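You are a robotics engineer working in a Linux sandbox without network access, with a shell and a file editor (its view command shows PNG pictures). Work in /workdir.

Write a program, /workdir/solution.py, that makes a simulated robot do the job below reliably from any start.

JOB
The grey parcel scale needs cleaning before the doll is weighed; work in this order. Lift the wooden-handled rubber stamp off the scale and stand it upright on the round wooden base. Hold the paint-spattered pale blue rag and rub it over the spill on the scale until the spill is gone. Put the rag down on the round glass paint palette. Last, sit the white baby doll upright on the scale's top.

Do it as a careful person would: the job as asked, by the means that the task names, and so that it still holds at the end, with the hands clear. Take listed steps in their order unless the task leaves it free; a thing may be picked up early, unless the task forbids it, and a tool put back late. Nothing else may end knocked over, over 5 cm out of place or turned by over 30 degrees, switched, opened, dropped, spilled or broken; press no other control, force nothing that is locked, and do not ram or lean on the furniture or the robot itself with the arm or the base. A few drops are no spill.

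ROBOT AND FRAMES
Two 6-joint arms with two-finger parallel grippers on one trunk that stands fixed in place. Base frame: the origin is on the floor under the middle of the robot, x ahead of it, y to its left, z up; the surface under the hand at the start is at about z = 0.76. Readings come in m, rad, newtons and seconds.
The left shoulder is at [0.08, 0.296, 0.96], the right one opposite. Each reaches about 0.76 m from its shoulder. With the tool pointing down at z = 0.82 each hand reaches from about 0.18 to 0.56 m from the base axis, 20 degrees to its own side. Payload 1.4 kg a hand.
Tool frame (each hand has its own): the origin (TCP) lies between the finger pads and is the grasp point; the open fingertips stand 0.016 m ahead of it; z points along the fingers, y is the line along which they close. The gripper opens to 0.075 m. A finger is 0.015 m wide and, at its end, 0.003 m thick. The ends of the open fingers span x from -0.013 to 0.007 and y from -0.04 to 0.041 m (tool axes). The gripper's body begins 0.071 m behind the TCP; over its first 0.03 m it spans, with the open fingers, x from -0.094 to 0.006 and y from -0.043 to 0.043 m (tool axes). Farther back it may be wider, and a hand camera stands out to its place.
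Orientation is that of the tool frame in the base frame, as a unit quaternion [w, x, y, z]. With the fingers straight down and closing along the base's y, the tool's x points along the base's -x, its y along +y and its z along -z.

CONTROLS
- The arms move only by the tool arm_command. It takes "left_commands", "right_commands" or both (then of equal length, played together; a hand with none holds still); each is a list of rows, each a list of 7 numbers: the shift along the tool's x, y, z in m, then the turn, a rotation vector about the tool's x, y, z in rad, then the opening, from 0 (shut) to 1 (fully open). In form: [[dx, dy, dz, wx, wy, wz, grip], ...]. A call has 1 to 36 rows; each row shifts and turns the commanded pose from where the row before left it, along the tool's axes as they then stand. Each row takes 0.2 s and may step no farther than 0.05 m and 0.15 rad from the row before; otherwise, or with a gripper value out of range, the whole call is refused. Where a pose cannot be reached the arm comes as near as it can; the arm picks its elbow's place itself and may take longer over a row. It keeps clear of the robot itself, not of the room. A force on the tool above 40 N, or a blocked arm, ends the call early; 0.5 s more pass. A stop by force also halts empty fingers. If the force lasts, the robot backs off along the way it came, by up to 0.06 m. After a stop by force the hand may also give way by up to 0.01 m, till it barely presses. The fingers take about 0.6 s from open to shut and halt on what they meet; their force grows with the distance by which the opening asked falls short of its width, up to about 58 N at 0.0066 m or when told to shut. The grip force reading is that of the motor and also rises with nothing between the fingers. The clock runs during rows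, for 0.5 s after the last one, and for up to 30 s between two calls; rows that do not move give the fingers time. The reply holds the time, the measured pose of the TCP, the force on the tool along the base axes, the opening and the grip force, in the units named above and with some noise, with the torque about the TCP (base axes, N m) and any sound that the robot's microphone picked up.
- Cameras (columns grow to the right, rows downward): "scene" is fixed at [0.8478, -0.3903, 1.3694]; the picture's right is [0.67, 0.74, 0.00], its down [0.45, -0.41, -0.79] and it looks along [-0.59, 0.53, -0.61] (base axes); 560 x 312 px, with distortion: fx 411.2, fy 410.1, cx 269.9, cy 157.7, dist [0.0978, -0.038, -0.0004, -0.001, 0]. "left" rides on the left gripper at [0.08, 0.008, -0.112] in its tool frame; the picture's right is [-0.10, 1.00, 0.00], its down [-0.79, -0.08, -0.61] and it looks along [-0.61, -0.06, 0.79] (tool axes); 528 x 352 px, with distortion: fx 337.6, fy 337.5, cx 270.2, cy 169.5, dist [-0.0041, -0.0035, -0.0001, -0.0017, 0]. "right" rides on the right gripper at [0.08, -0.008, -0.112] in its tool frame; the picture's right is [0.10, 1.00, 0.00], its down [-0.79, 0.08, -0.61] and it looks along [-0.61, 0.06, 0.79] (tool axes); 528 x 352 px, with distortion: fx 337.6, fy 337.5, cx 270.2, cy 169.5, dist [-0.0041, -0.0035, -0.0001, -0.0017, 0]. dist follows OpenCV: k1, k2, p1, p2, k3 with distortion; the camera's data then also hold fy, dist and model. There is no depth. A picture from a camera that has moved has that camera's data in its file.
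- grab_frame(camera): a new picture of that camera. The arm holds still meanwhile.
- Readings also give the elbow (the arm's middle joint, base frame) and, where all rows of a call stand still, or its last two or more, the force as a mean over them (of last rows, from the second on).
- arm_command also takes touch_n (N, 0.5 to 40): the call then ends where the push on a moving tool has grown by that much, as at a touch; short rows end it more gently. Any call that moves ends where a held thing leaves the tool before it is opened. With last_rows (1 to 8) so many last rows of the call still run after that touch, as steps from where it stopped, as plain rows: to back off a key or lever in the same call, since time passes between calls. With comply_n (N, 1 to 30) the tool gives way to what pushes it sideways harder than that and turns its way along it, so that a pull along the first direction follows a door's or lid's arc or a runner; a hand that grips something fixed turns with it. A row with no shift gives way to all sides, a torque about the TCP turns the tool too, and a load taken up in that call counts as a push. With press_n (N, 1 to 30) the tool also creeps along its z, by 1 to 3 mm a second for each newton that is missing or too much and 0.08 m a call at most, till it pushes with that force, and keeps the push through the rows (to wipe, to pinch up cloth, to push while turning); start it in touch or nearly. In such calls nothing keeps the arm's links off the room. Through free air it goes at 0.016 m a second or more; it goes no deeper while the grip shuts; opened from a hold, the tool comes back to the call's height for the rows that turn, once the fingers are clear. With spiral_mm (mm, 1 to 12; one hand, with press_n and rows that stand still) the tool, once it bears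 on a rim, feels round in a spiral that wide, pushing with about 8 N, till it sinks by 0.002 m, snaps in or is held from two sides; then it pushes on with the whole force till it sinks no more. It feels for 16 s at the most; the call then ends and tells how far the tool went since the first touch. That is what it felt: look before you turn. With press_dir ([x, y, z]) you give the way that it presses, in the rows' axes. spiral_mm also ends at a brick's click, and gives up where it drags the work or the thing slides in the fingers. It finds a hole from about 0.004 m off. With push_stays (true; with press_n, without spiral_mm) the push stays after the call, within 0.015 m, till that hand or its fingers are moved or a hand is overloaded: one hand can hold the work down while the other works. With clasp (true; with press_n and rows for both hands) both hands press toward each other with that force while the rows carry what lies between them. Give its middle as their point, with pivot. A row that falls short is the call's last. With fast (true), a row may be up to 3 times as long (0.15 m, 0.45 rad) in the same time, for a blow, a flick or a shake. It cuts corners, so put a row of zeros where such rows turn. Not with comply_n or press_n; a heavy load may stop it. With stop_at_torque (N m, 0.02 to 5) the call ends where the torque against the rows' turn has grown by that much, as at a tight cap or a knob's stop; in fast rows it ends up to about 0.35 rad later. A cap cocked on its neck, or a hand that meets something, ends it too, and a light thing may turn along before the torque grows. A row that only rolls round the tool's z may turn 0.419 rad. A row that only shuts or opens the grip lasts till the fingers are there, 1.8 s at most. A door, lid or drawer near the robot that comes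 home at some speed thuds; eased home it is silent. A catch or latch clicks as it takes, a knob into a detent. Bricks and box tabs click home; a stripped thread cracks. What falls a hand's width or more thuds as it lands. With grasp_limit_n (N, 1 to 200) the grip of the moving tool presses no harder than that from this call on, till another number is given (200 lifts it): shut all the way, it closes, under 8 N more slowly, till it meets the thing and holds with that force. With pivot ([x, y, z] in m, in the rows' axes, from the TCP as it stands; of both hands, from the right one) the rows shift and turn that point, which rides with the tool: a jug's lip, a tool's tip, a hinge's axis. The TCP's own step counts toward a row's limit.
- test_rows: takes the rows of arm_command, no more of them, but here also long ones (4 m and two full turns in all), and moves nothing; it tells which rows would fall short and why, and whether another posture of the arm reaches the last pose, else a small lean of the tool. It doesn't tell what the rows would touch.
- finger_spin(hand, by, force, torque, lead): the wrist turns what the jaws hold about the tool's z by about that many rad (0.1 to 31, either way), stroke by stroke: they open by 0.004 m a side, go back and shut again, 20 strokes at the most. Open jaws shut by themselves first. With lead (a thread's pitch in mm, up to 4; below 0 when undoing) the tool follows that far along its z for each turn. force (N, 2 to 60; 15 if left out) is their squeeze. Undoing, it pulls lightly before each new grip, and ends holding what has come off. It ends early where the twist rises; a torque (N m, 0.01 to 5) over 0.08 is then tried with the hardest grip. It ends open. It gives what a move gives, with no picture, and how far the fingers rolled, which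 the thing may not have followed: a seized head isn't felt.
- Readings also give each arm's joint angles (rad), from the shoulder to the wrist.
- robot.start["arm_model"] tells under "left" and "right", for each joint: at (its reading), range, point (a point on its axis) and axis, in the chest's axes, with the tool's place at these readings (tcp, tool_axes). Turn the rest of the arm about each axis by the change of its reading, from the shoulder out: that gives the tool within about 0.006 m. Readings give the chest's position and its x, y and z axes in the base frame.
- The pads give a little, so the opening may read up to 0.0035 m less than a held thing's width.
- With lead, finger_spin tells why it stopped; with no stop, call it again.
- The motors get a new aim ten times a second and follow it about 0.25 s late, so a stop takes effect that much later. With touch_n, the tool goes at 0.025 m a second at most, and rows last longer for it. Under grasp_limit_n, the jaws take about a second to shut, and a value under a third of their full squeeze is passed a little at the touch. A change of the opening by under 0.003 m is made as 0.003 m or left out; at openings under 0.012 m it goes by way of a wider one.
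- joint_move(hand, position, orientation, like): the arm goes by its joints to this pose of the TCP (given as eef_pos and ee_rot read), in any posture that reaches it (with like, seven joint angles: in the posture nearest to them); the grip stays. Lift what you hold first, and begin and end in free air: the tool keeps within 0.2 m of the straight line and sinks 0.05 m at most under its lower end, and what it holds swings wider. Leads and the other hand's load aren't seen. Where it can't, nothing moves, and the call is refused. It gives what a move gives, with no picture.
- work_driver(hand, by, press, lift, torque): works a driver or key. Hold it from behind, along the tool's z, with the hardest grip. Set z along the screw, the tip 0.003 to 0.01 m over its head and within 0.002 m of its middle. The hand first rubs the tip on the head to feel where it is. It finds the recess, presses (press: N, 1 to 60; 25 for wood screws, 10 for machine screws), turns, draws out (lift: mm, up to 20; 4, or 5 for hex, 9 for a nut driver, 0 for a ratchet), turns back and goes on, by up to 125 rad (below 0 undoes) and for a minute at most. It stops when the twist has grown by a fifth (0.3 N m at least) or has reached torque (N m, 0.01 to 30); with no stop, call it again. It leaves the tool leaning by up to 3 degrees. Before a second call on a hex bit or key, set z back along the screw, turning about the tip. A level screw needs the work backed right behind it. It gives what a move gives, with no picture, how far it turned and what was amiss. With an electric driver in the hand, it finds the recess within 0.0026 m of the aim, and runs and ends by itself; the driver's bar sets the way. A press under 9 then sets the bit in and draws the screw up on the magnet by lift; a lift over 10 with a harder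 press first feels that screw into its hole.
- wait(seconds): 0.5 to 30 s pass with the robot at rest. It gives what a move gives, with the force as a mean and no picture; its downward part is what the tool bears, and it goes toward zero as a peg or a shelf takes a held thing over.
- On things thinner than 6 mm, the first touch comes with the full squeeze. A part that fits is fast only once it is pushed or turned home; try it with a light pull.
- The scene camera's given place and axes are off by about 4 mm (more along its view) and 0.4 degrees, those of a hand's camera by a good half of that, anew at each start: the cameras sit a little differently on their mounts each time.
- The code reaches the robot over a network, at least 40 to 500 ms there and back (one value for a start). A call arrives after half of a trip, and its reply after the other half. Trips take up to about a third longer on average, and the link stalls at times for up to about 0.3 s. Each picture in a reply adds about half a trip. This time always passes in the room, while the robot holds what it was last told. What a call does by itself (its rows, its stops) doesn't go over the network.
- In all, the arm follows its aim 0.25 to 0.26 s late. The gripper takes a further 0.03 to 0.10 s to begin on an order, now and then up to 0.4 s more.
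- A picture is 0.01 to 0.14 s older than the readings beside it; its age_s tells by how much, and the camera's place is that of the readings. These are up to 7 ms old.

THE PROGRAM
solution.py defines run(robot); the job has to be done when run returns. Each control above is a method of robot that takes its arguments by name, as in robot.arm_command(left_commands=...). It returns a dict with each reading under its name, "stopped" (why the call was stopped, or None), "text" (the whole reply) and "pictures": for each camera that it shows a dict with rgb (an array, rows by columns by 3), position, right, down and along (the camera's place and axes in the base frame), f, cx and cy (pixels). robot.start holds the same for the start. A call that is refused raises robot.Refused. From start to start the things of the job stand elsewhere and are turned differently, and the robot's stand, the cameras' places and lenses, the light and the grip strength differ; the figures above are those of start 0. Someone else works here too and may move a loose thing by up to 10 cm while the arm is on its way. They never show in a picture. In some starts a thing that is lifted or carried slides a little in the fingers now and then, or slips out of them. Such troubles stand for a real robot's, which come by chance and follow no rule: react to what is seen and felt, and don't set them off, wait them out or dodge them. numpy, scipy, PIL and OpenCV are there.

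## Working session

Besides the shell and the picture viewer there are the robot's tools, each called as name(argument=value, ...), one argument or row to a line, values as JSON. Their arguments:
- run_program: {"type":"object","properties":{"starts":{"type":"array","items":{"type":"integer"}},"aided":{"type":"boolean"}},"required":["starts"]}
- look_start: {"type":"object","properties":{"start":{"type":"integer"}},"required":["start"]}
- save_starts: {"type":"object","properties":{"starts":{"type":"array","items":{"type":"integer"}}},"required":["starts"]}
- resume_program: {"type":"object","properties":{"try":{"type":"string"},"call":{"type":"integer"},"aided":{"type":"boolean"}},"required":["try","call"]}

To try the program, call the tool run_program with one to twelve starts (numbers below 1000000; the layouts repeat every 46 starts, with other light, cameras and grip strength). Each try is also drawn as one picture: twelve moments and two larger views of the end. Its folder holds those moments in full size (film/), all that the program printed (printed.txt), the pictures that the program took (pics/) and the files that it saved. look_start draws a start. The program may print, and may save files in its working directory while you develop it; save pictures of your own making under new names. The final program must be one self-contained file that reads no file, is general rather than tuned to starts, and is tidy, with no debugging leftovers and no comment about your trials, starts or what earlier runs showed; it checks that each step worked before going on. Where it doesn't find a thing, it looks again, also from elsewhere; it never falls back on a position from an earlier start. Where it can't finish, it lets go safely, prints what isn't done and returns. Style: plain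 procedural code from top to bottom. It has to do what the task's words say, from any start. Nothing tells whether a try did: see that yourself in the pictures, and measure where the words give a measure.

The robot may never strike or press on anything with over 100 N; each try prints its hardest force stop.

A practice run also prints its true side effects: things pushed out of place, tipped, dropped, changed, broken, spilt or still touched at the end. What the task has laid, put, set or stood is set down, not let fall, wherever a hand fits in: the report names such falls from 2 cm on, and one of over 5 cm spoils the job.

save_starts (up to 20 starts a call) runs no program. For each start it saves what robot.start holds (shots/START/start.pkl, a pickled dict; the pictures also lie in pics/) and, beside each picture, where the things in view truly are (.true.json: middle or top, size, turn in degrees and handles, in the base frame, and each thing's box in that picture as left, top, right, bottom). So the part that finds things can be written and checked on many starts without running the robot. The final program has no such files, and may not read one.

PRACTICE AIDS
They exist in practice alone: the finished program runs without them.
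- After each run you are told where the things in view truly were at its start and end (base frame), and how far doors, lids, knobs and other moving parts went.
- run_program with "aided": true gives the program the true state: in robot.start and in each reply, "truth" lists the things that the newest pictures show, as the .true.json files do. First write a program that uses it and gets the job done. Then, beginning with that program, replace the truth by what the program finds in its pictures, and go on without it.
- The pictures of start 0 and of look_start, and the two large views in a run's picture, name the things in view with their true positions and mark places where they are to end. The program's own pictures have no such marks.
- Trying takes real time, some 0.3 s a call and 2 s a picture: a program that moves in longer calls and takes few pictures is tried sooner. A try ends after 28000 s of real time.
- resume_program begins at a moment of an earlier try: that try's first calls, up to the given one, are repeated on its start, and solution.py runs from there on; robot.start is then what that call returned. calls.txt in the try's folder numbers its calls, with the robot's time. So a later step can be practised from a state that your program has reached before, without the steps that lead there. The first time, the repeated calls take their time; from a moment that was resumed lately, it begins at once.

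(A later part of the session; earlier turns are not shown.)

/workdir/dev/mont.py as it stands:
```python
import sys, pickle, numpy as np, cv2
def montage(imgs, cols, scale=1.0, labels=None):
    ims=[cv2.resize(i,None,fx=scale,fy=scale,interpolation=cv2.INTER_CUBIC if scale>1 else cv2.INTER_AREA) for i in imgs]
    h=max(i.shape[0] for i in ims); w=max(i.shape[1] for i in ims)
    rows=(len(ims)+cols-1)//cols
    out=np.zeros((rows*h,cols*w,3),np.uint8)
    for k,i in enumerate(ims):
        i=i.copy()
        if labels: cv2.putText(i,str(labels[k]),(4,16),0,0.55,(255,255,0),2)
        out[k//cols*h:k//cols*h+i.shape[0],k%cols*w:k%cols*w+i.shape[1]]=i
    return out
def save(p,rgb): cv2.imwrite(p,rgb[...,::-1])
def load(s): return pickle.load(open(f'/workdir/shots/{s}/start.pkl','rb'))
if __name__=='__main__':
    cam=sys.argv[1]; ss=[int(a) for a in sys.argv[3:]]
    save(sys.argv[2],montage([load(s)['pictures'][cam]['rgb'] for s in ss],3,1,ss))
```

View /workdir/dev/m1.png

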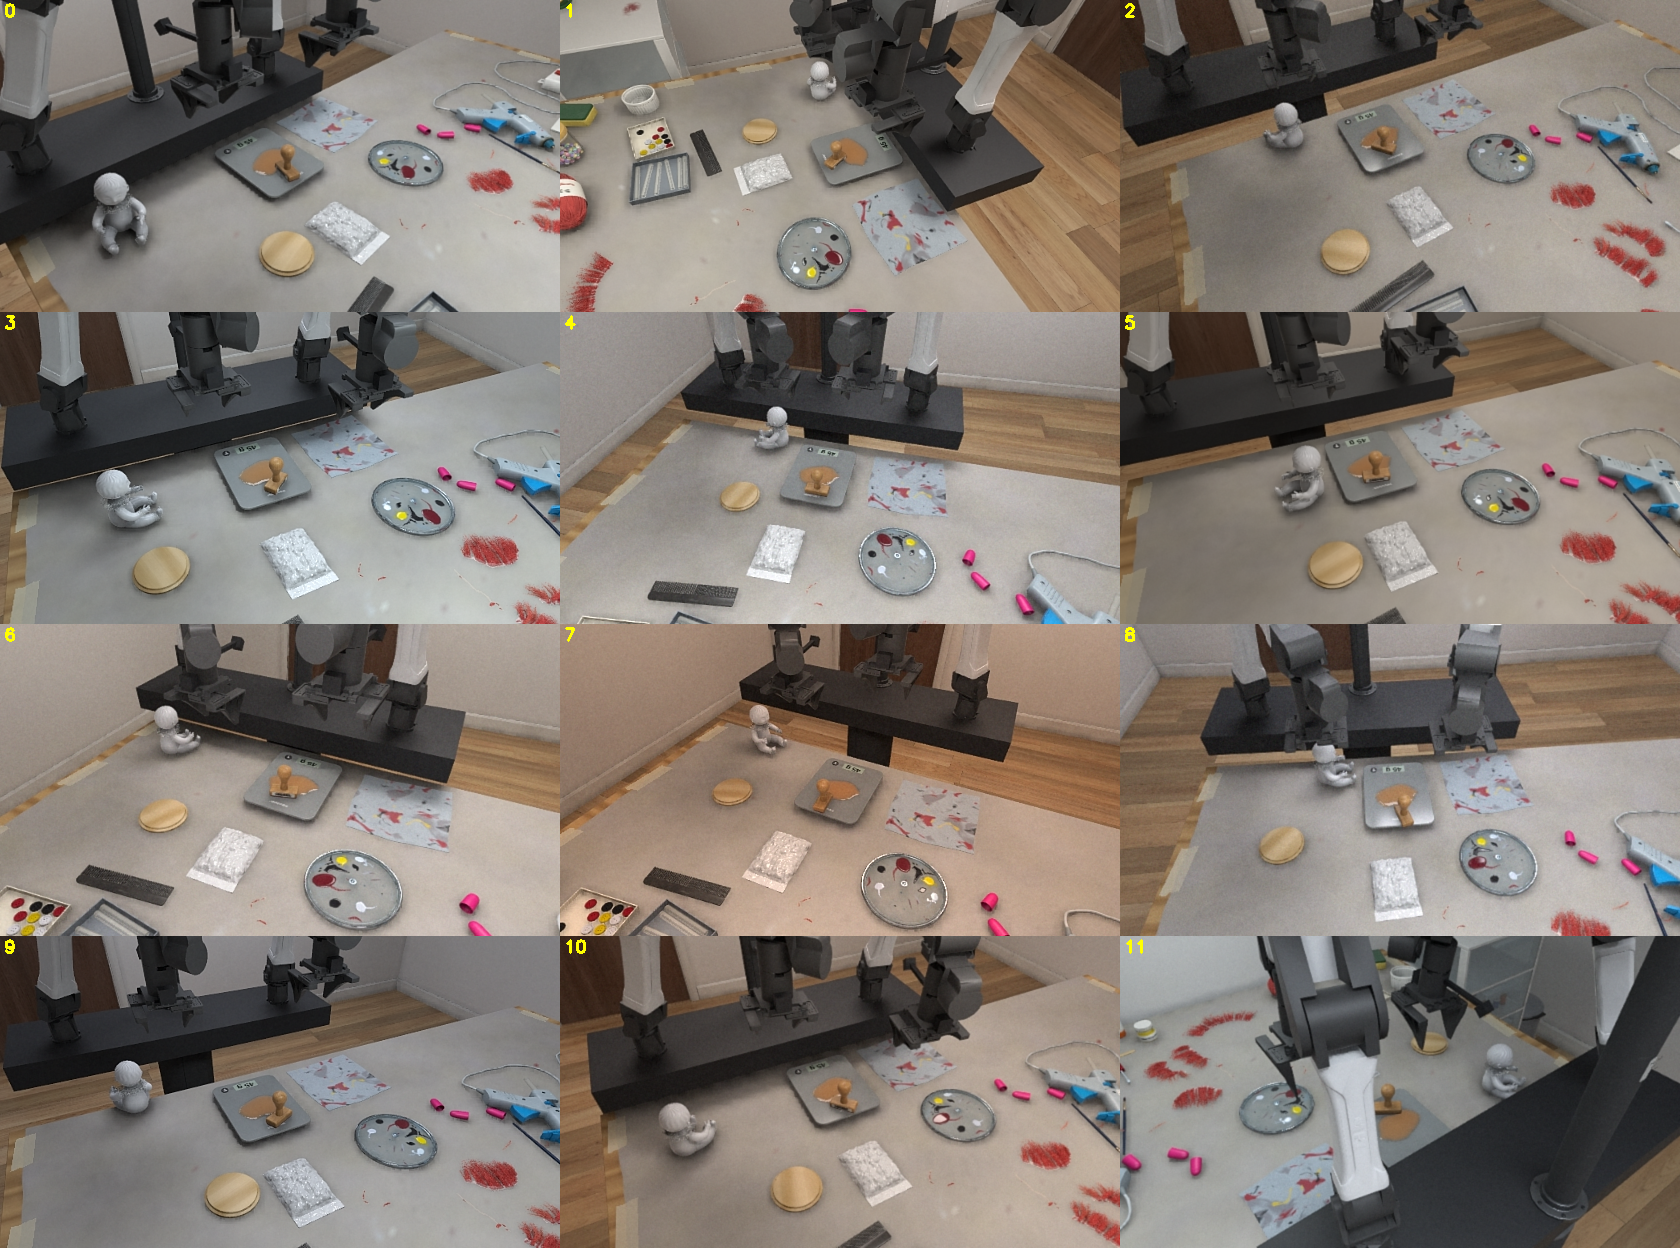

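View /workdir/dev/m2.png

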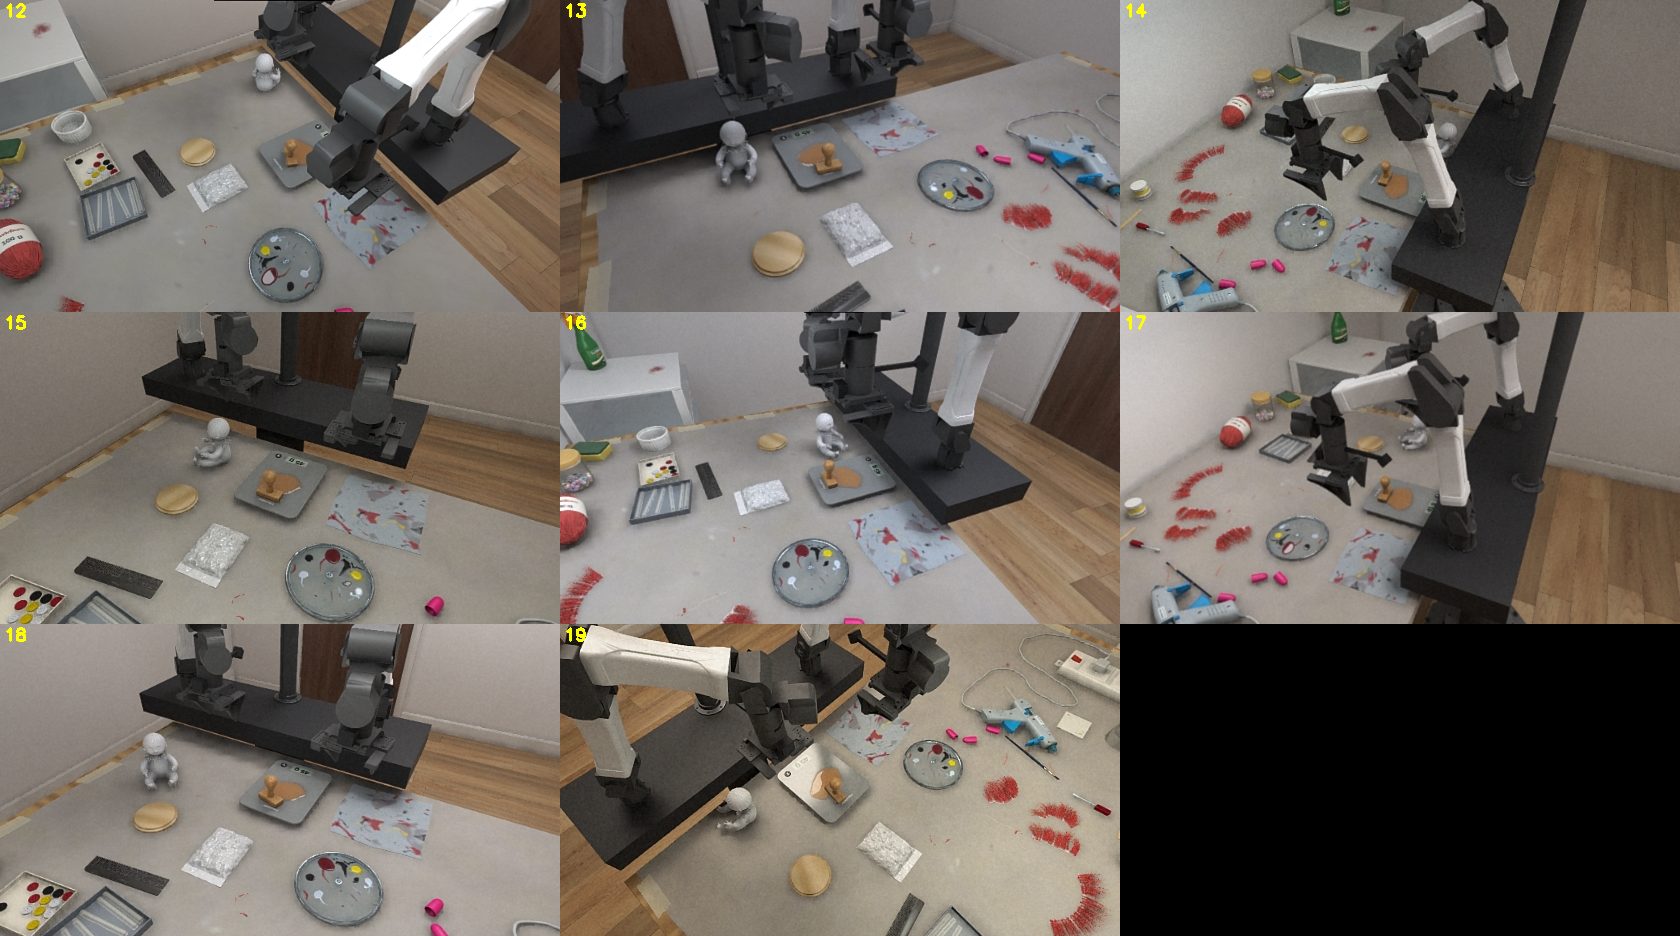

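```bash
cd /workdir; cat > dev/stats.py <<'E'
import json,glob,sys,numpy as np,pickle
from mont import load
def truth(s):
    T={}
    for c in ('scene','left','right'):
        for t in json.load(open(f'/workdir/shots/{s}/pics/000_{c}.true.json'))['things']:
            k=t['name']+('_top' if 'top' in t and 'centre' not in t else '')
            T.setdefault(k,t)
    return T
if __name__=='__main__':
    ss=range(int(sys.argv[1]),int(sys.argv[2]))
    for n in ['rubber stamp','display base','paint rag','glass lid palette','baby doll','parcel scale','parcel scale pan_top','moss bag']:
        print(n)
        for s in ss:
            t=truth(s).get(n)
            if t: print('  ',s,t.get('centre',t.get('top')),t.get('size'),t.get('yaw'),t.get('foot_top_z'), t.get('own_corners',''))
    names=set()
    for s in ss:
        d=load(s); names|=set(truth(s))
        p=d['pictures']
        print(s,d['left_eef_pos'],d['left_ee_rot'],d['right_eef_pos'],d['right_ee_rot'],p['scene']['position'],p['scene']['f'],p['left']['f'],p['right']['f'],p['scene']['rgb'].shape,p['left']['rgb'].shape,d['chest position'])
    print(names)
E
cd dev; python3 stats.py 0 20; cd ..;  python3 dev/mont.py left dev/m1.png 0 1 2 3 4 5 6 7 8 9 10 11; python3 dev/mont.py right dev/m2.png 0 1 2 3 4 5 6 7 8 9 10 11
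```

```text
rubber stamp
   0 [0.349, 0.114, 0.817] [0.062, 0.032, 0.078] -11.0 [0.778, 0.856] 
   1 [0.347, 0.186, 0.817] [0.062, 0.032, 0.078] -154.0 [0.778, 0.856] 
   2 [0.433, 0.107, 0.817] [0.062, 0.032, 0.078] -140.0 [0.778, 0.856] 
   3 [0.346, 0.081, 0.817] [0.062, 0.032, 0.078] 130.0 [0.778, 0.856] 
   4 [0.402, 0.082, 0.817] [0.062, 0.032, 0.078] -90.0 [0.778, 0.856] 
   5 [0.39, 0.117, 0.817] [0.062, 0.032, 0.078] 79.0 [0.778, 0.856] 
   6 [0.334, 0.117, 0.817] [0.062, 0.032, 0.078] 106.0 [0.778, 0.856] 
   7 [0.509, 0.059, 0.817] [0.062, 0.032, 0.078] 3.0 [0.778, 0.856] 
   8 [0.416, 0.079, 0.817] [0.062, 0.032, 0.078] 15.0 [0.778, 0.856] 
   9 [0.504, 0.086, 0.817] [0.062, 0.032, 0.078] -64.0 [0.778, 0.856] 
   10 [0.359, 0.064, 0.817] [0.062, 0.032, 0.078] 43.0 [0.778, 0.856] 
   11 [0.342, 0.062, 0.817] [0.062, 0.032, 0.078] 57.0 [0.778, 0.856] 
   12 [0.381, 0.123, 0.817] [0.062, 0.032, 0.078] 68.0 [0.778, 0.856] 
   13 [0.357, 0.119, 0.817] [0.062, 0.032, 0.078] -99.0 [0.778, 0.856] 
   14 [0.335, 0.109, 0.817] [0.062, 0.032, 0.078] -86.0 [0.778, 0.856] 
   15 [0.398, 0.17, 0.817] [0.062, 0.032, 0.078] -90.0 [0.778, 0.856] 
   16 [0.348, 0.17, 0.817] [0.062, 0.032, 0.078] -90.0 [0.778, 0.856] 
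   17 [0.339, 0.131, 0.817] [0.062, 0.032, 0.078] 94.0 [0.778, 0.856] 
   18 [0.347, 0.159, 0.817] [0.062, 0.032, 0.078] -106.0 [0.778, 0.856] 
   19 [0.386, 0.059, 0.817] [0.062, 0.032, 0.078] -10.0 [0.778, 0.856] 
display base
   0 [0.501, -0.034, 0.766] [0.102, 0.102, 0.012] 106.0 [0.76, 0.772] 
   1 [0.509, -0.013, 0.766] [0.102, 0.102, 0.012] 155.0 [0.76, 0.772] 
   2 [0.647, -0.09, 0.766] [0.102, 0.102, 0.012] -123.0 [0.76, 0.772] 
   3 [0.458, -0.197, 0.766] [0.102, 0.102, 0.012] 18.0 [0.76, 0.772] 
   4 [0.454, -0.115, 0.766] [0.102, 0.102, 0.012] -8.0 [0.76, 0.772] 
   5 [0.568, -0.029, 0.766] [0.102, 0.102, 0.012] -72.0 [0.76, 0.772] 
   6 [0.496, -0.093, 0.766] [0.102, 0.102, 0.012] -20.0 [0.76, 0.772] 
   7 [0.555, -0.183, 0.766] [0.102, 0.102, 0.012] -66.0 [0.76, 0.772] 
   8 [0.459, -0.21, 0.766] [0.102, 0.102, 0.012] 145.0 [0.76, 0.772] 
   9 [0.644, -0.08, 0.766] [0.102, 0.102, 0.012] -72.0 [0.76, 0.772] 
   11 [0.498, -0.195, 0.766] [0.102, 0.102, 0.012] -130.0 [0.76, 0.772] 
   12 [0.588, -0.044, 0.766] [0.102, 0.102, 0.012] 18.0 [0.76, 0.772] 
   13 [0.52, -0.066, 0.766] [0.102, 0.102, 0.012] 46.0 [0.76, 0.772] 
   14 [0.545, -0.071, 0.766] [0.102, 0.102, 0.012] -89.0 [0.76, 0.772] 
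   15 [0.499, -0.031, 0.766] [0.102, 0.102, 0.012] -10.0 [0.76, 0.772] 
   16 [0.449, -0.116, 0.766] [0.102, 0.102, 0.012] 121.0 [0.76, 0.772] 
   17 [0.524, -0.14, 0.766] [0.102, 0.102, 0.012] 81.0 [0.76, 0.772] 
   18 [0.516, -0.058, 0.766] [0.102, 0.102, 0.012] -72.0 [0.76, 0.772] 
   19 [0.488, -0.14, 0.766] [0.102, 0.102, 0.012] 160.0 [0.76, 0.772] 
paint rag
   0 [0.253, 0.358, 0.761] None None None [[0.143, 0.451, 0.761], [0.158, 0.254, 0.761], [0.356, 0.268, 0.761], [0.341, 0.465, 0.761]]
   1 [0.253, 0.408, 0.761] None None None [[0.143, 0.501, 0.761], [0.158, 0.304, 0.761], [0.356, 0.318, 0.761], [0.341, 0.515, 0.761]]
   2 [0.353, 0.358, 0.761] None None None [[0.243, 0.451, 0.761], [0.258, 0.254, 0.761], [0.456, 0.268, 0.761], [0.441, 0.465, 0.761]]
   3 [0.253, 0.308, 0.761] None None None [[0.143, 0.401, 0.761], [0.158, 0.204, 0.761], [0.356, 0.218, 0.761], [0.341, 0.415, 0.761]]
   4 [0.303, 0.308, 0.761] None None None [[0.193, 0.401, 0.761], [0.208, 0.204, 0.761], [0.406, 0.218, 0.761], [0.391, 0.415, 0.761]]
   5 [0.303, 0.358, 0.761] None None None [[0.193, 0.451, 0.761], [0.208, 0.254, 0.761], [0.406, 0.268, 0.761], [0.391, 0.465, 0.761]]
   6 [0.253, 0.358, 0.761] None None None [[0.143, 0.451, 0.761], [0.158, 0.254, 0.761], [0.356, 0.268, 0.761], [0.341, 0.465, 0.761]]
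   7 [0.403, 0.308, 0.761] None None None [[0.293, 0.401, 0.761], [0.308, 0.204, 0.761], [0.506, 0.218, 0.761], [0.491, 0.415, 0.761]]
   8 [0.303, 0.308, 0.761] None None None [[0.193, 0.401, 0.761], [0.208, 0.204, 0.761], [0.406, 0.218, 0.761], [0.391, 0.415, 0.761]]
   9 [0.403, 0.308, 0.761] None None None [[0.293, 0.401, 0.761], [0.308, 0.204, 0.761], [0.506, 0.218, 0.761], [0.491, 0.415, 0.761]]
   10 [0.253, 0.308, 0.761] None None None [[0.143, 0.401, 0.761], [0.158, 0.204, 0.761], [0.356, 0.218, 0.761], [0.341, 0.415, 0.761]]
   11 [0.253, 0.308, 0.761] None None None [[0.143, 0.401, 0.761], [0.158, 0.204, 0.761], [0.356, 0.218, 0.761], [0.341, 0.415, 0.761]]
   12 [0.303, 0.358, 0.761] None None None [[0.193, 0.451, 0.761], [0.208, 0.254, 0.761], [0.406, 0.268, 0.761], [0.391, 0.465, 0.761]]
   13 [0.253, 0.358, 0.761] None None None [[0.143, 0.451, 0.761], [0.158, 0.254, 0.761], [0.356, 0.268, 0.761], [0.341, 0.465, 0.761]]
   14 [0.253, 0.358, 0.761] None None None [[0.143, 0.451, 0.761], [0.158, 0.254, 0.761], [0.356, 0.268, 0.761], [0.341, 0.465, 0.761]]
   15 [0.303, 0.408, 0.761] None None None [[0.193, 0.501, 0.761], [0.208, 0.304, 0.761], [0.406, 0.318, 0.761], [0.391, 0.515, 0.761]]
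   16 [0.253, 0.408, 0.761] None None None [[0.143, 0.501, 0.761], [0.158, 0.304, 0.761], [0.356, 0.318, 0.761], [0.341, 0.515, 0.761]]
   17 [0.253, 0.358, 0.761] None None None [[0.143, 0.451, 0.761], [0.158, 0.254, 0.761], [0.356, 0.268, 0.761], [0.341, 0.465, 0.761]]
   18 [0.253, 0.408, 0.761] None None None [[0.143, 0.501, 0.761], [0.158, 0.304, 0.761], [0.356, 0.318, 0.761], [0.341, 0.515, 0.761]]
   19 [0.303, 0.308, 0.761] None None None [[0.193, 0.401, 0.761], [0.208, 0.204, 0.761], [0.406, 0.218, 0.761], [0.391, 0.415, 0.761]]
glass lid palette
   0 [0.493, 0.36, 0.768] [0.169, 0.169, 0.016] -159.0 [0.76, 0.776] 
   1 [0.486, 0.399, 0.768] [0.169, 0.169, 0.016] 27.0 [0.76, 0.776] 
   2 [0.585, 0.366, 0.768] [0.169, 0.169, 0.016] 14.0 [0.76, 0.776] 
   3 [0.502, 0.33, 0.768] [0.169, 0.169, 0.016] -99.0 [0.76, 0.776] 
   4 [0.542, 0.304, 0.768] [0.169, 0.169, 0.016] 114.0 [0.76, 0.776] 
   5 [0.527, 0.359, 0.768] [0.169, 0.169, 0.016] -85.0 [0.76, 0.776] 
   6 [0.501, 0.324, 0.768] [0.169, 0.169, 0.016] -178.0 [0.76, 0.776] 
   7 [0.641, 0.302, 0.768] [0.169, 0.169, 0.016] 89.0 [0.76, 0.776] 
   8 [0.543, 0.276, 0.768] [0.169, 0.169, 0.016] 172.0 [0.76, 0.776] 
   9 [0.653, 0.289, 0.768] [0.169, 0.169, 0.016] 15.0 [0.76, 0.776] 
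   10 [0.483, 0.3, 0.768] [0.169, 0.169, 0.016] 165.0 [0.76, 0.776] 
   11 [0.515, 0.254, 0.768] [0.169, 0.169, 0.016] 176.0 [0.76, 0.776] 
   12 [0.545, 0.357, 0.768] [0.169, 0.169, 0.016] -96.0 [0.76, 0.776] 
   13 [0.515, 0.368, 0.768] [0.169, 0.169, 0.016] -93.0 [0.76, 0.776] 
   14 [0.467, 0.365, 0.768] [0.169, 0.169, 0.016] 172.0 [0.76, 0.776] 
   15 [0.537, 0.373, 0.768] [0.169, 0.169, 0.016] 84.0 [0.76, 0.776] 
   16 [0.487, 0.415, 0.768] [0.169, 0.169, 0.016] 167.0 [0.76, 0.776] 
   17 [0.495, 0.369, 0.768] [0.169, 0.169, 0.016] -13.0 [0.76, 0.776] 
   18 [0.491, 0.389, 0.768] [0.169, 0.169, 0.016] 122.0 [0.76, 0.776] 
   19 [0.52, 0.332, 0.768] [0.169, 0.169, 0.016] 4.0 [0.76, 0.776] 
baby doll
   0 [0.23, -0.223, 0.795] [0.062, 0.057, 0.071] -106.0 [0.76, 0.831] 
   1 [0.287, -0.097, 0.795] [0.062, 0.057, 0.071] 143.0 [0.76, 0.831] 
   2 [0.287, -0.089, 0.795] [0.062, 0.057, 0.071] 123.0 [0.76, 0.831] 
   3 [0.303, -0.243, 0.795] [0.062, 0.057, 0.071] 2.0 [0.76, 0.831] 
   4 [0.216, -0.089, 0.795] [0.062, 0.057, 0.071] -175.0 [0.76, 0.831] 
   5 [0.365, -0.024, 0.795] [0.062, 0.057, 0.071] -172.0 [0.76, 0.831] 
   6 [0.277, -0.239, 0.795] [0.062, 0.057, 0.071] 72.0 [0.76, 0.831] 
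   7 [0.325, -0.243, 0.795] [0.062, 0.057, 0.071] -10.0 [0.76, 0.831] 
   8 [0.25, -0.112, 0.795] [0.062, 0.057, 0.071] 6.0 [0.76, 0.831] 
   9 [0.304, -0.191, 0.795] [0.062, 0.057, 0.071] 98.0 [0.76, 0.831] 
   10 [0.314, -0.293, 0.795] [0.062, 0.057, 0.071] 46.0 [0.76, 0.831] 
   11 [0.269, -0.201, 0.795] [0.062, 0.057, 0.071] 130.0 [0.76, 0.831] 
   12 [0.283, -0.184, 0.795] [0.062, 0.057, 0.071] 134.0 [0.76, 0.831] 
   13 [0.231, -0.064, 0.795] [0.062, 0.057, 0.071] -108.0 [0.76, 0.831] 
   14 [0.211, -0.113, 0.795] [0.062, 0.057, 0.071] -75.0 [0.76, 0.831] 
   15 [0.309, -0.028, 0.795] [0.062, 0.057, 0.071] -147.0 [0.76, 0.831] 
   16 [0.29, -0.023, 0.795] [0.062, 0.057, 0.071] 31.0 [0.76, 0.831] 
   17 [0.357, -0.217, 0.795] [0.062, 0.057, 0.071] -52.0 [0.76, 0.831] 
   18 [0.377, -0.168, 0.795] [0.062, 0.057, 0.071] -44.0 [0.76, 0.831] 
   19 [0.253, -0.14, 0.795] [0.062, 0.057, 0.071] 144.0 [0.76, 0.831] 
parcel scale
   0 [0.28, 0.12, 0.769] [0.17, 0.22, 0.018] -90.0 [0.76, 0.778] 
   1 [0.28, 0.17, 0.769] [0.17, 0.22, 0.018] -90.0 [0.76, 0.778] 
   2 [0.38, 0.12, 0.769] [0.17, 0.22, 0.018] -90.0 [0.76, 0.778] 
   3 [0.28, 0.07, 0.769] [0.17, 0.22, 0.018] -90.0 [0.76, 0.778] 
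   4 [0.33, 0.07, 0.769] [0.17, 0.22, 0.018] -90.0 [0.76, 0.778] 
   5 [0.33, 0.12, 0.769] [0.17, 0.22, 0.018] -90.0 [0.76, 0.778] 
   6 [0.28, 0.12, 0.769] [0.17, 0.22, 0.018] -90.0 [0.76, 0.778] 
   7 [0.43, 0.07, 0.769] [0.17, 0.22, 0.018] -90.0 [0.76, 0.778] 
   8 [0.33, 0.07, 0.769] [0.17, 0.22, 0.018] -90.0 [0.76, 0.778] 
   9 [0.43, 0.07, 0.769] [0.17, 0.22, 0.018] -90.0 [0.76, 0.778] 
   10 [0.28, 0.07, 0.769] [0.17, 0.22, 0.018] -90.0 [0.76, 0.778] 
   11 [0.28, 0.07, 0.769] [0.17, 0.22, 0.018] -90.0 [0.76, 0.778] 
   12 [0.33, 0.12, 0.769] [0.17, 0.22, 0.018] -90.0 [0.76, 0.778] 
   13 [0.28, 0.12, 0.769] [0.17, 0.22, 0.018] -90.0 [0.76, 0.778] 
   14 [0.28, 0.12, 0.769] [0.17, 0.22, 0.018] -90.0 [0.76, 0.778] 
   15 [0.33, 0.17, 0.769] [0.17, 0.22, 0.018] -90.0 [0.76, 0.778] 
   16 [0.28, 0.17, 0.769] [0.17, 0.22, 0.018] -90.0 [0.76, 0.778] 
   17 [0.28, 0.12, 0.769] [0.17, 0.22, 0.018] -90.0 [0.76, 0.778] 
   18 [0.28, 0.17, 0.769] [0.17, 0.22, 0.018] -90.0 [0.76, 0.778] 
   19 [0.33, 0.07, 0.769] [0.17, 0.22, 0.018] -90.0 [0.76, 0.778] 
parcel scale pan_top
   0 [0.298, 0.12, 0.778] [0.146, 0.14] -90.0 None 
   1 [0.298, 0.17, 0.778] [0.146, 0.14] -90.0 None 
   2 [0.398, 0.12, 0.778] [0.146, 0.14] -90.0 None 
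   3 [0.298, 0.07, 0.778] [0.146, 0.14] -90.0 None 
   4 [0.348, 0.07, 0.778] [0.146, 0.14] -90.0 None 
   5 [0.348, 0.12, 0.778] [0.146, 0.14] -90.0 None 
   6 [0.298, 0.12, 0.778] [0.146, 0.14] -90.0 None 
   7 [0.448, 0.07, 0.778] [0.146, 0.14] -90.0 None 
   8 [0.348, 0.07, 0.778] [0.146, 0.14] -90.0 None 
   9 [0.448, 0.07, 0.778] [0.146, 0.14] -90.0 None 
   10 [0.298, 0.07, 0.778] [0.146, 0.14] -90.0 None 
   11 [0.298, 0.07, 0.778] [0.146, 0.14] -90.0 None 
   12 [0.348, 0.12, 0.778] [0.146, 0.14] -90.0 None 
   13 [0.298, 0.12, 0.778] [0.146, 0.14] -90.0 None 
   14 [0.298, 0.12, 0.778] [0.146, 0.14] -90.0 None 
   15 [0.348, 0.17, 0.778] [0.146, 0.14] -90.0 None 
   16 [0.298, 0.17, 0.778] [0.146, 0.14] -90.0 None 
   17 [0.298, 0.12, 0.778] [0.146, 0.14] -90.0 None 
   18 [0.298, 0.17, 0.778] [0.146, 0.14] -90.0 None 
   19 [0.348, 0.07, 0.778] [0.146, 0.14] -90.0 None 
moss bag
   0 [0.529, 0.09, 0.77] None None None 
   1 [0.529, 0.14, 0.77] None None None 
   4 [0.579, 0.04, 0.77] None None None 
   5 [0.579, 0.09, 0.77] None None None 
   6 [0.529, 0.09, 0.77] None None None 
   7 [0.679, 0.04, 0.77] None None None 
   8 [0.579, 0.04, 0.77] None None None 
   9 [0.679, 0.04, 0.77] None None None 
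   10 [0.529, 0.04, 0.77] None None None 
   11 [0.529, 0.04, 0.77] None None None 
   12 [0.579, 0.09, 0.77] None None None 
   13 [0.529, 0.09, 0.77] None None None 
   14 [0.529, 0.09, 0.77] None None None 
   16 [0.529, 0.14, 0.77] None None None 
   17 [0.529, 0.09, 0.77] None None None 
   18 [0.529, 0.14, 0.77] None None None 
   19 [0.579, 0.04, 0.77] None None None 
0 [0.3113, 0.2412, 1.0086] [-0.001, -0.001, 1.0, -0.004] [0.2709, -0.0253, 0.9841] [-0.001, -0.002, 1.0, 0.005] [ 0.8478 -0.3903  1.3694] 411.2 337.6 337.6 (312, 560, 3) (352, 528, 3) [0.0001, 0.0001, 0.9599]
1 [0.2609, 0.2963, 1.012] [-0.001, 0.001, 1.0, 0.002] [0.2712, -0.0047, 0.976] [-0.003, -0.002, 1.0, 0.004] [0.5766 0.7103 1.4976] 338.2 337.6 337.6 (312, 560, 3) (352, 528, 3) [-0.0002, -0.0001, 0.9601]
2 [0.3259, 0.3116, 0.9841] [0.0, 0.004, 1.0, 0.0] [0.2689, -0.0453, 0.9435] [0.002, -0.002, 1.0, 0.0] [ 1.0265 -0.1754  1.4682] 363.6 337.6 337.6 (312, 560, 3) (352, 528, 3) [-0.0001, -0.0001, 0.96]
3 [0.3543, 0.2565, 0.9434] [-0.007, 0.001, 1.0, 0.002] [0.2702, -0.0431, 0.9731] [0.002, -0.002, 1.0, -0.001] [ 0.9649 -0.1944  1.3994] 411.3 337.6 337.6 (312, 560, 3) (352, 528, 3) [-0.0001, -0.0, 0.96]
4 [0.2857, 0.1728, 1.0083] [0.001, 0.002, 1.0, 0.001] [0.2675, -0.0524, 0.9788] [-0.001, -0.001, 1.0, 0.005] [0.9787 0.2642 1.4294] 337.5 337.6 337.6 (312, 560, 3) (352, 528, 3) [-0.0, 0.0, 0.9598]
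5 [0.3082, 0.2476, 0.9956] [0.002, 0.001, 1.0, 0.003] [0.2718, 0.0051, 0.9432] [-0.001, -0.003, 1.0, -0.007] [ 0.998  -0.0936  1.3853] 385.8 337.6 337.6 (312, 560, 3) (352, 528, 3) [-0.0001, -0.0, 0.9601]
6 [0.3469, 0.2374, 1.0032] [0.002, 0.001, 1.0, -0.004] [0.3312, -0.041, 0.9434] [0.002, -0.002, 1.0, -0.002] [0.9669 0.3951 1.3325] 392.4 337.6 337.6 (312, 560, 3) (352, 528, 3) [0.0002, 0.0, 0.9601]
7 [0.3026, 0.1407, 1.0087] [0.002, 0.002, 1.0, 0.002] [0.3251, -0.0788, 0.944] [0.004, -0.002, 1.0, 0.001] [1.0762 0.3488 1.3822] 353.7 337.6 337.6 (312, 560, 3) (352, 528, 3) [-0.0, -0.0001, 0.9598]
8 [0.3424, 0.1965, 0.9432] [0.002, 0.0, 1.0, -0.003] [0.3154, -0.1059, 0.9436] [-0.001, -0.002, 1.0, 0.002] [0.9704 0.0017 1.4833] 366.9 337.6 337.6 (312, 560, 3) (352, 528, 3) [0.0001, -0.0002, 0.9599]
9 [0.3424, 0.2451, 0.9878] [0.003, 0.001, 1.0, 0.003] [0.3216, -0.0921, 0.9727] [0.003, -0.002, 1.0, -0.001] [ 1.1145 -0.2243  1.3388] 391.5 337.6 337.6 (312, 560, 3) (352, 528, 3) [-0.0001, -0.0001, 0.96]
10 [0.3813, 0.2077, 0.9434] [0.005, -0.001, 1.0, 0.003] [0.268, -0.0494, 0.9901] [0.0, -0.001, 1.0, 0.003] [ 0.937  -0.2483  1.4293] 392.0 337.6 337.6 (312, 560, 3) (352, 528, 3) [0.0001, 0.0001, 0.9601]
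11 [0.3215, 0.2296, 0.9668] [0.003, 0.0, 1.0, 0.0] [0.3282, -0.0646, 0.947] [0.004, -0.004, 1.0, -0.002] [-0.1999  0.4567  1.4513] 416.6 337.6 337.6 (312, 560, 3) (352, 528, 3) [-0.0, 0.0, 0.9601]
12 [0.3668, 0.3477, 0.9421] [0.001, 0.005, 1.0, -0.004] [0.271, -0.0342, 0.9802] [0.003, -0.001, 1.0, 0.0] [0.7127 0.5703 1.5168] 332.4 337.6 337.6 (312, 560, 3) (352, 528, 3) [0.0001, 0.0001, 0.9601]
13 [0.2576, 0.3001, 0.9429] [0.002, 0.002, 1.0, 0.003] [0.2731, -0.0188, 0.9435] [0.004, -0.001, 1.0, 0.0] [ 0.9657 -0.1637  1.3701] 373.1 337.6 337.6 (312, 560, 3) (352, 528, 3) [-0.0, 0.0001, 0.9599]
14 [0.3747, 0.343, 0.9435] [0.003, 0.006, 1.0, 0.003] [0.2723, 0.0001, 0.9442] [-0.001, -0.002, 1.0, 0.004] [-0.0836  0.9685  1.7009] 416.6 337.6 337.6 (312, 560, 3) (352, 528, 3) [-0.0002, 0.0002, 0.9602]
15 [0.3273, 0.3581, 0.9433] [0.006, 0.006, 1.0, -0.001] [0.2721, -0.0043, 0.9422] [-0.001, -0.001, 1.0, -0.007] [0.9539 0.4677 1.3611] 355.2 337.6 337.6 (312, 560, 3) (352, 528, 3) [0.0001, -0.0001, 0.96]
16 [0.2818, 0.276, 1.0153] [0.0, 0.001, 1.0, -0.002] [0.2712, -0.0112, 0.9699] [-0.002, -0.002, 1.0, -0.007] [0.5934 0.8146 1.3761] 314.8 337.6 337.6 (312, 560, 3) (352, 528, 3) [-0.0001, 0.0001, 0.9603]
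17 [0.3319, 0.3218, 0.9433] [0.003, 0.006, 1.0, 0.003] [0.2689, -0.0513, 0.9841] [0.002, -0.001, 1.0, 0.0] [-0.0707  1.0195  1.5985] 416.6 337.6 337.6 (312, 560, 3) (352, 528, 3) [0.0, -0.0001, 0.9599]
18 [0.3236, 0.3424, 0.9427] [-0.002, 0.005, 1.0, 0.002] [0.2708, -0.0225, 0.944] [-0.001, -0.001, 1.0, 0.003] [0.9533 0.4995 1.3608] 371.4 337.6 337.6 (312, 560, 3) (352, 528, 3) [0.0, -0.0002, 0.9599]
19 [0.3545, 0.23, 0.988] [0.003, 0.0, 1.0, 0.003] [0.269, -0.0427, 0.9743] [-0.001, 0.0, 1.0, -0.004] [ 0.6663 -0.256   1.5963] 337.9 337.6 337.6 (312, 560, 3) (352, 528, 3) [-0.0001, 0.0001, 0.9602]
{'parcel scale pan_top', 'display base', 'glue trimming', 'moss bag', 'doll left leg', 'silicone finger cap', 'parcel scale tare button', 'display base_top', 'doll left arm', 'doll right leg', 'paint rag', 'doll head', 'parcel scale', 'doll right arm', 'glass lid palette', 'rubber stamp', 'baby doll'}
```

View /workdir/dev/m1.png

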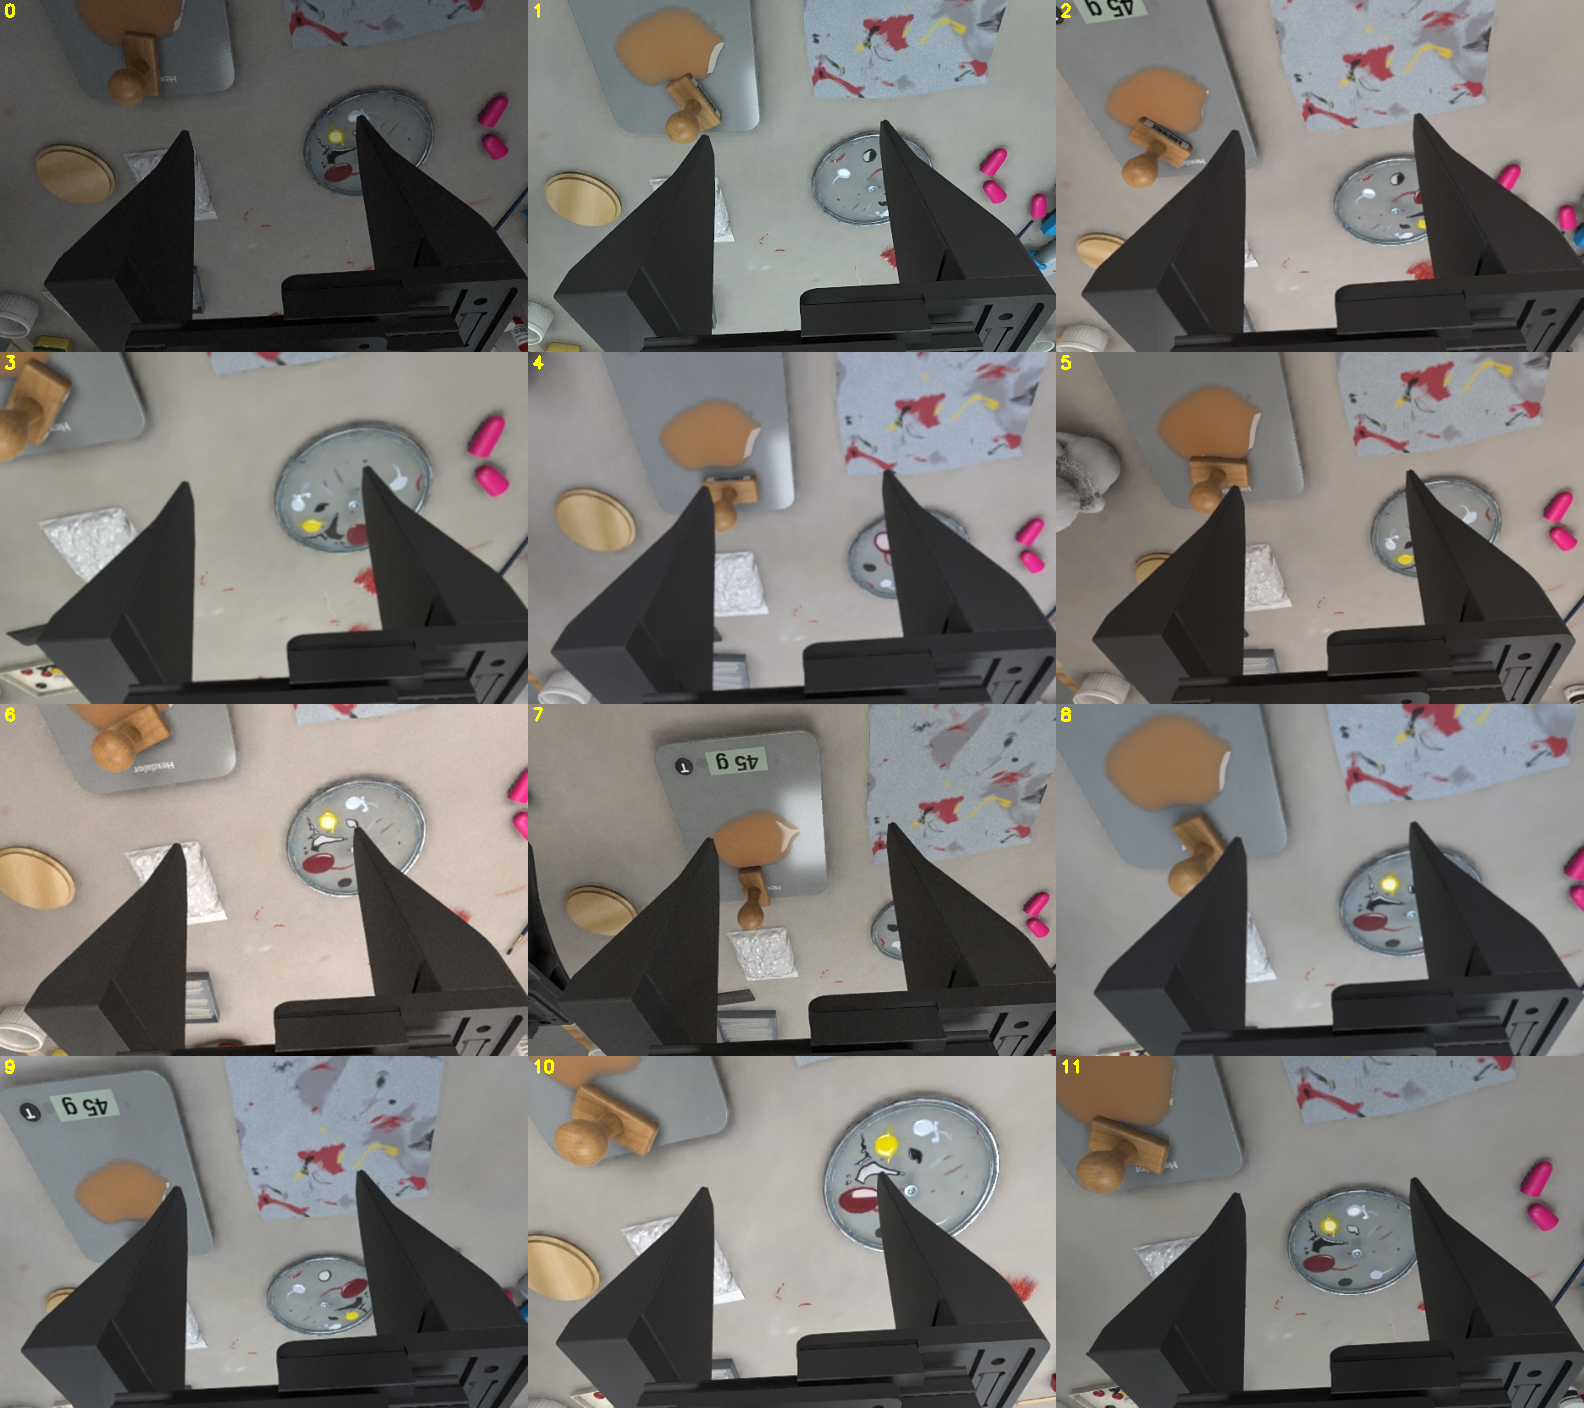

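View /workdir/dev/m2.png

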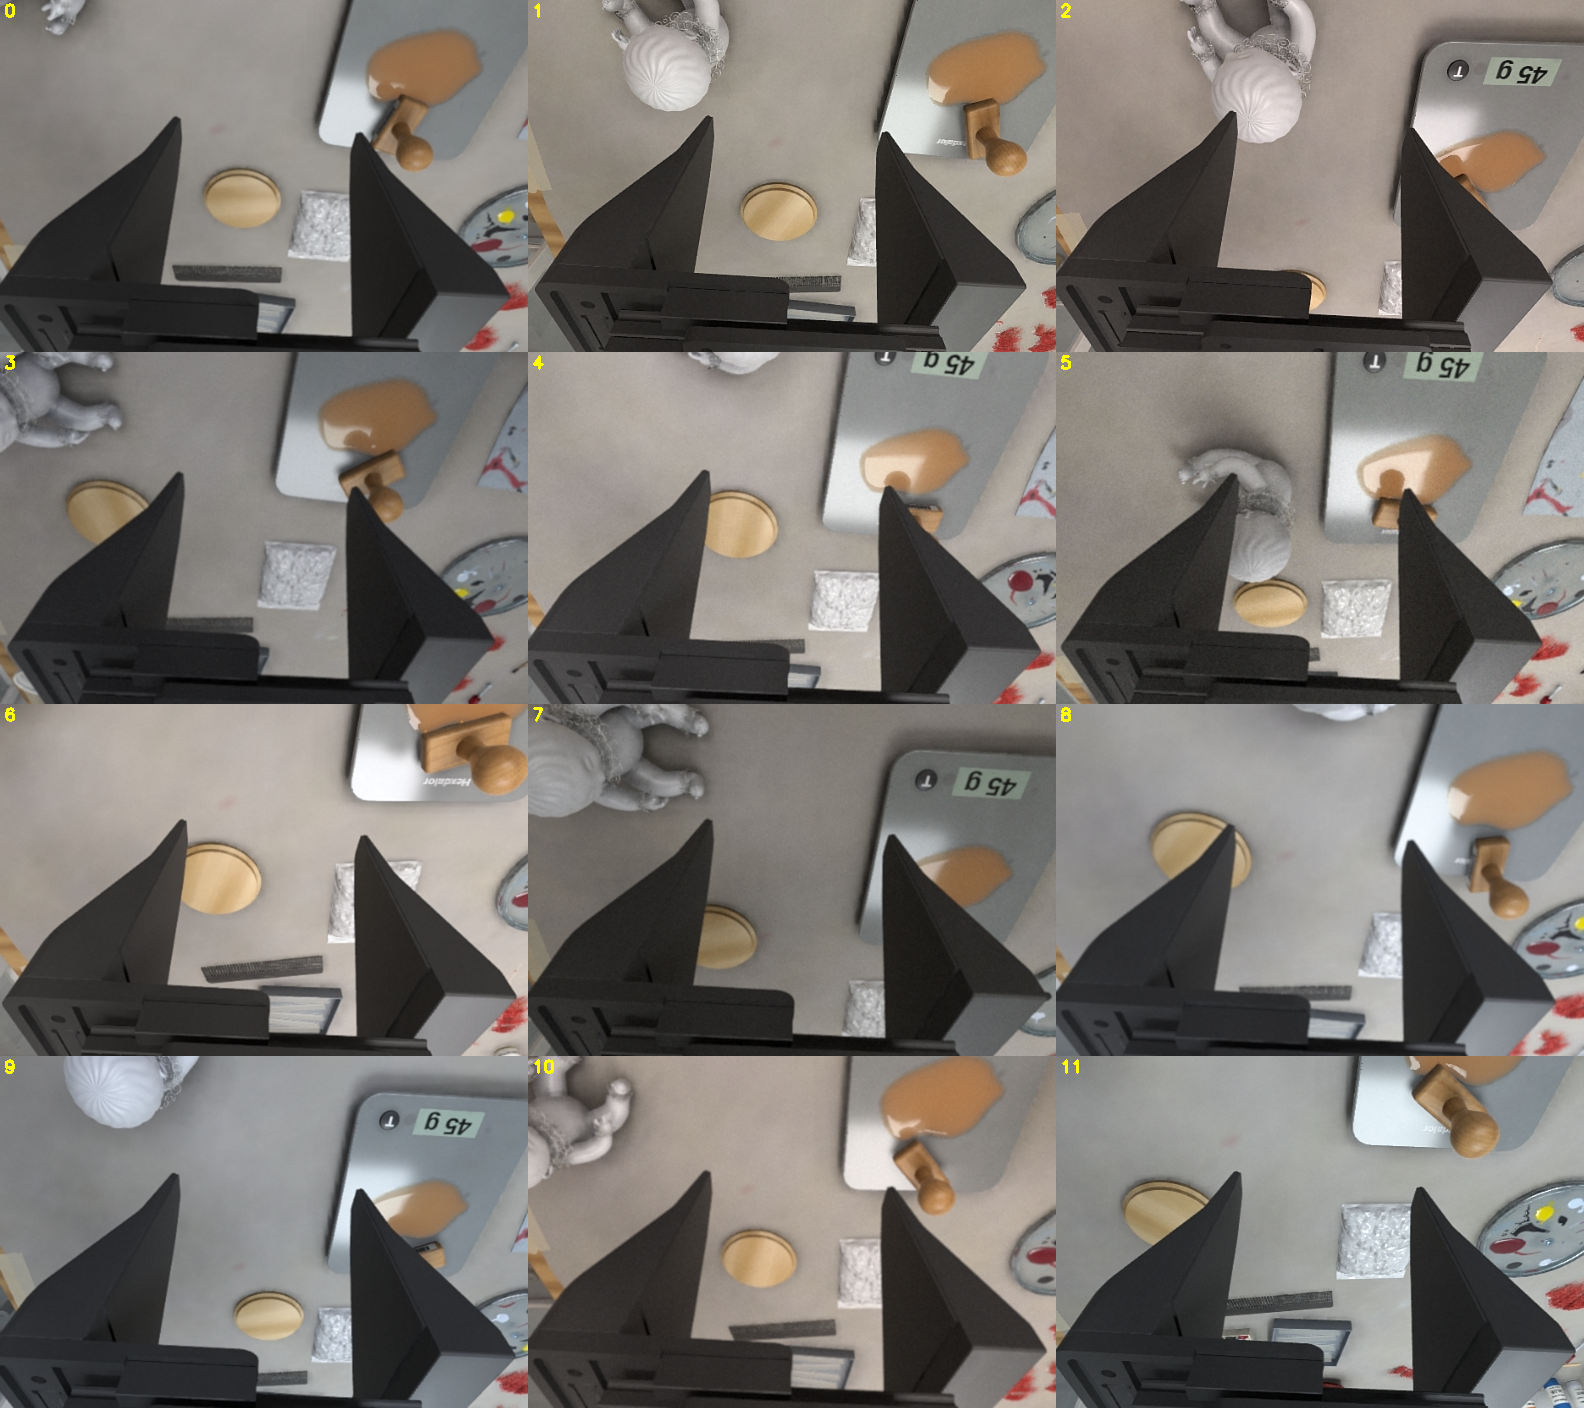

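```bash
cd /workdir/dev; cat > kin.py <<'E'
import numpy as np
from scipy.spatial.transform import Rotation as Rot
from mont import load
def rv(v): return Rot.from_rotvec(v).as_matrix()
def fk(m,q,chest=np.array([0,0,0.96])):
    R=np.eye(3); t=np.zeros(3); pts=[];axs=[]
    for a,p,ax,qq in zip(m['at'],m['point'],m['axis'],q):
        p=np.array(p);ax=np.array(ax)
        pts.append(R@p+t+chest);axs.append(R@ax)
        n=np.linalg.norm(ax)
        if n<.5: continue
        r=rv(ax/n*(qq-a))
        t=t+R@(p-r@p);R=R@r
    return R@np.array(m['tcp'])+t+chest,R@np.array(m['tool_axes']).T,np.array(pts),np.array(axs)
def ik(m,p,R,q0=None):
    q=np.array(m['at'] if q0 is None else q0,float); lo,hi=np.array(m['range']).T
    for i in range(60):
        P,Q,pts,axs=fk(m,q)
        e=np.r_[p-P,0.2*Rot.from_matrix(R@Q.T).as_rotvec()]
        if np.linalg.norm(e)<2e-4: break
        J=np.c_[np.cross(axs,P-pts),0.2*axs].T
        dq=J.T@np.linalg.solve(J@J.T+1e-4*np.eye(6),e)
        q=np.clip(q+dq*min(1,0.4/np.abs(dq).max()),lo,hi)
    return q,np.linalg.norm(e)
def tool(yaw,lean): return rv([0,0,yaw])@rv([0,-lean,0])@np.diag([-1.,1,-1])
if __name__=='__main__':
    m=load(0)['arm_model']['right']
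    for z in (0.775,0.84,0.88,0.95,1.05,1.15):
        for lean in (-30,-20,-10,0,10,20,30,40,50):
            ok=[r for r in np.arange(0.08,0.8,0.01) if ik(m,np.array([0.06+r,-0.3,z]),tool(0,np.radians(lean)))[1]<1e-3]
            print(z,lean,(round(ok[0],2),round(ok[-1],2)) if ok else None,end=' | ')
        print()
E
python3 kin.py | sed 's/np.float64//g'
```

```text
0.775 -30 ((0.08), (0.35)) | 0.775 -20 ((0.08), (0.4)) | 0.775 -10 ((0.08), (0.44)) | 0.775 0 ((0.08), (0.49)) | 0.775 10 ((0.08), (0.53)) | 0.775 20 ((0.13), (0.57)) | 0.775 30 ((0.18), (0.61)) | 0.775 40 ((0.23), (0.65)) | 0.775 50 ((0.27), (0.69)) | 
0.84 -30 ((0.08), (0.32)) | 0.84 -20 ((0.08), (0.37)) | 0.84 -10 ((0.08), (0.43)) | 0.84 0 ((0.08), (0.47)) | 0.84 10 ((0.08), (0.52)) | 0.84 20 ((0.08), (0.56)) | 0.84 30 ((0.08), (0.6)) | 0.84 40 ((0.12), (0.65)) | 0.84 50 ((0.23), (0.68)) | 
0.88 -30 ((0.08), (0.29)) | 0.88 -20 ((0.08), (0.35)) | 0.88 -10 ((0.08), (0.41)) | 0.88 0 ((0.08), (0.46)) | 0.88 10 ((0.08), (0.5)) | 0.88 20 ((0.08), (0.55)) | 0.88 30 ((0.08), (0.59)) | 0.88 40 ((0.1), (0.64)) | 0.88 50 ((0.15), (0.68)) | 
0.95 -30 ((0.08), (0.17)) | 0.95 -20 ((0.08), (0.26)) | 0.95 -10 ((0.08), (0.34)) | 0.95 0 ((0.08), (0.41)) | 0.95 10 ((0.08), (0.47)) | 0.95 20 ((0.08), (0.52)) | 0.95 30 ((0.08), (0.57)) | 0.95 40 ((0.08), (0.61)) | 0.95 50 ((0.1), (0.66)) | 
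1.05 -30 None | 1.05 -20 None | 1.05 -10 None | 1.05 0 None | 1.05 10 ((0.15), (0.36)) | 1.05 20 ((0.1), (0.45)) | 1.05 30 ((0.08), (0.5)) | 1.05 40 ((0.08), (0.56)) | 1.05 50 ((0.09), (0.61)) | 
1.15 -30 None | 1.15 -20 None | 1.15 -10 None | 1.15 0 None | 1.15 10 None | 1.15 20 None | 1.15 30 ((0.21), (0.36)) | 1.15 40 ((0.13), (0.46)) | 1.15 50 ((0.09), (0.52)) | 
```

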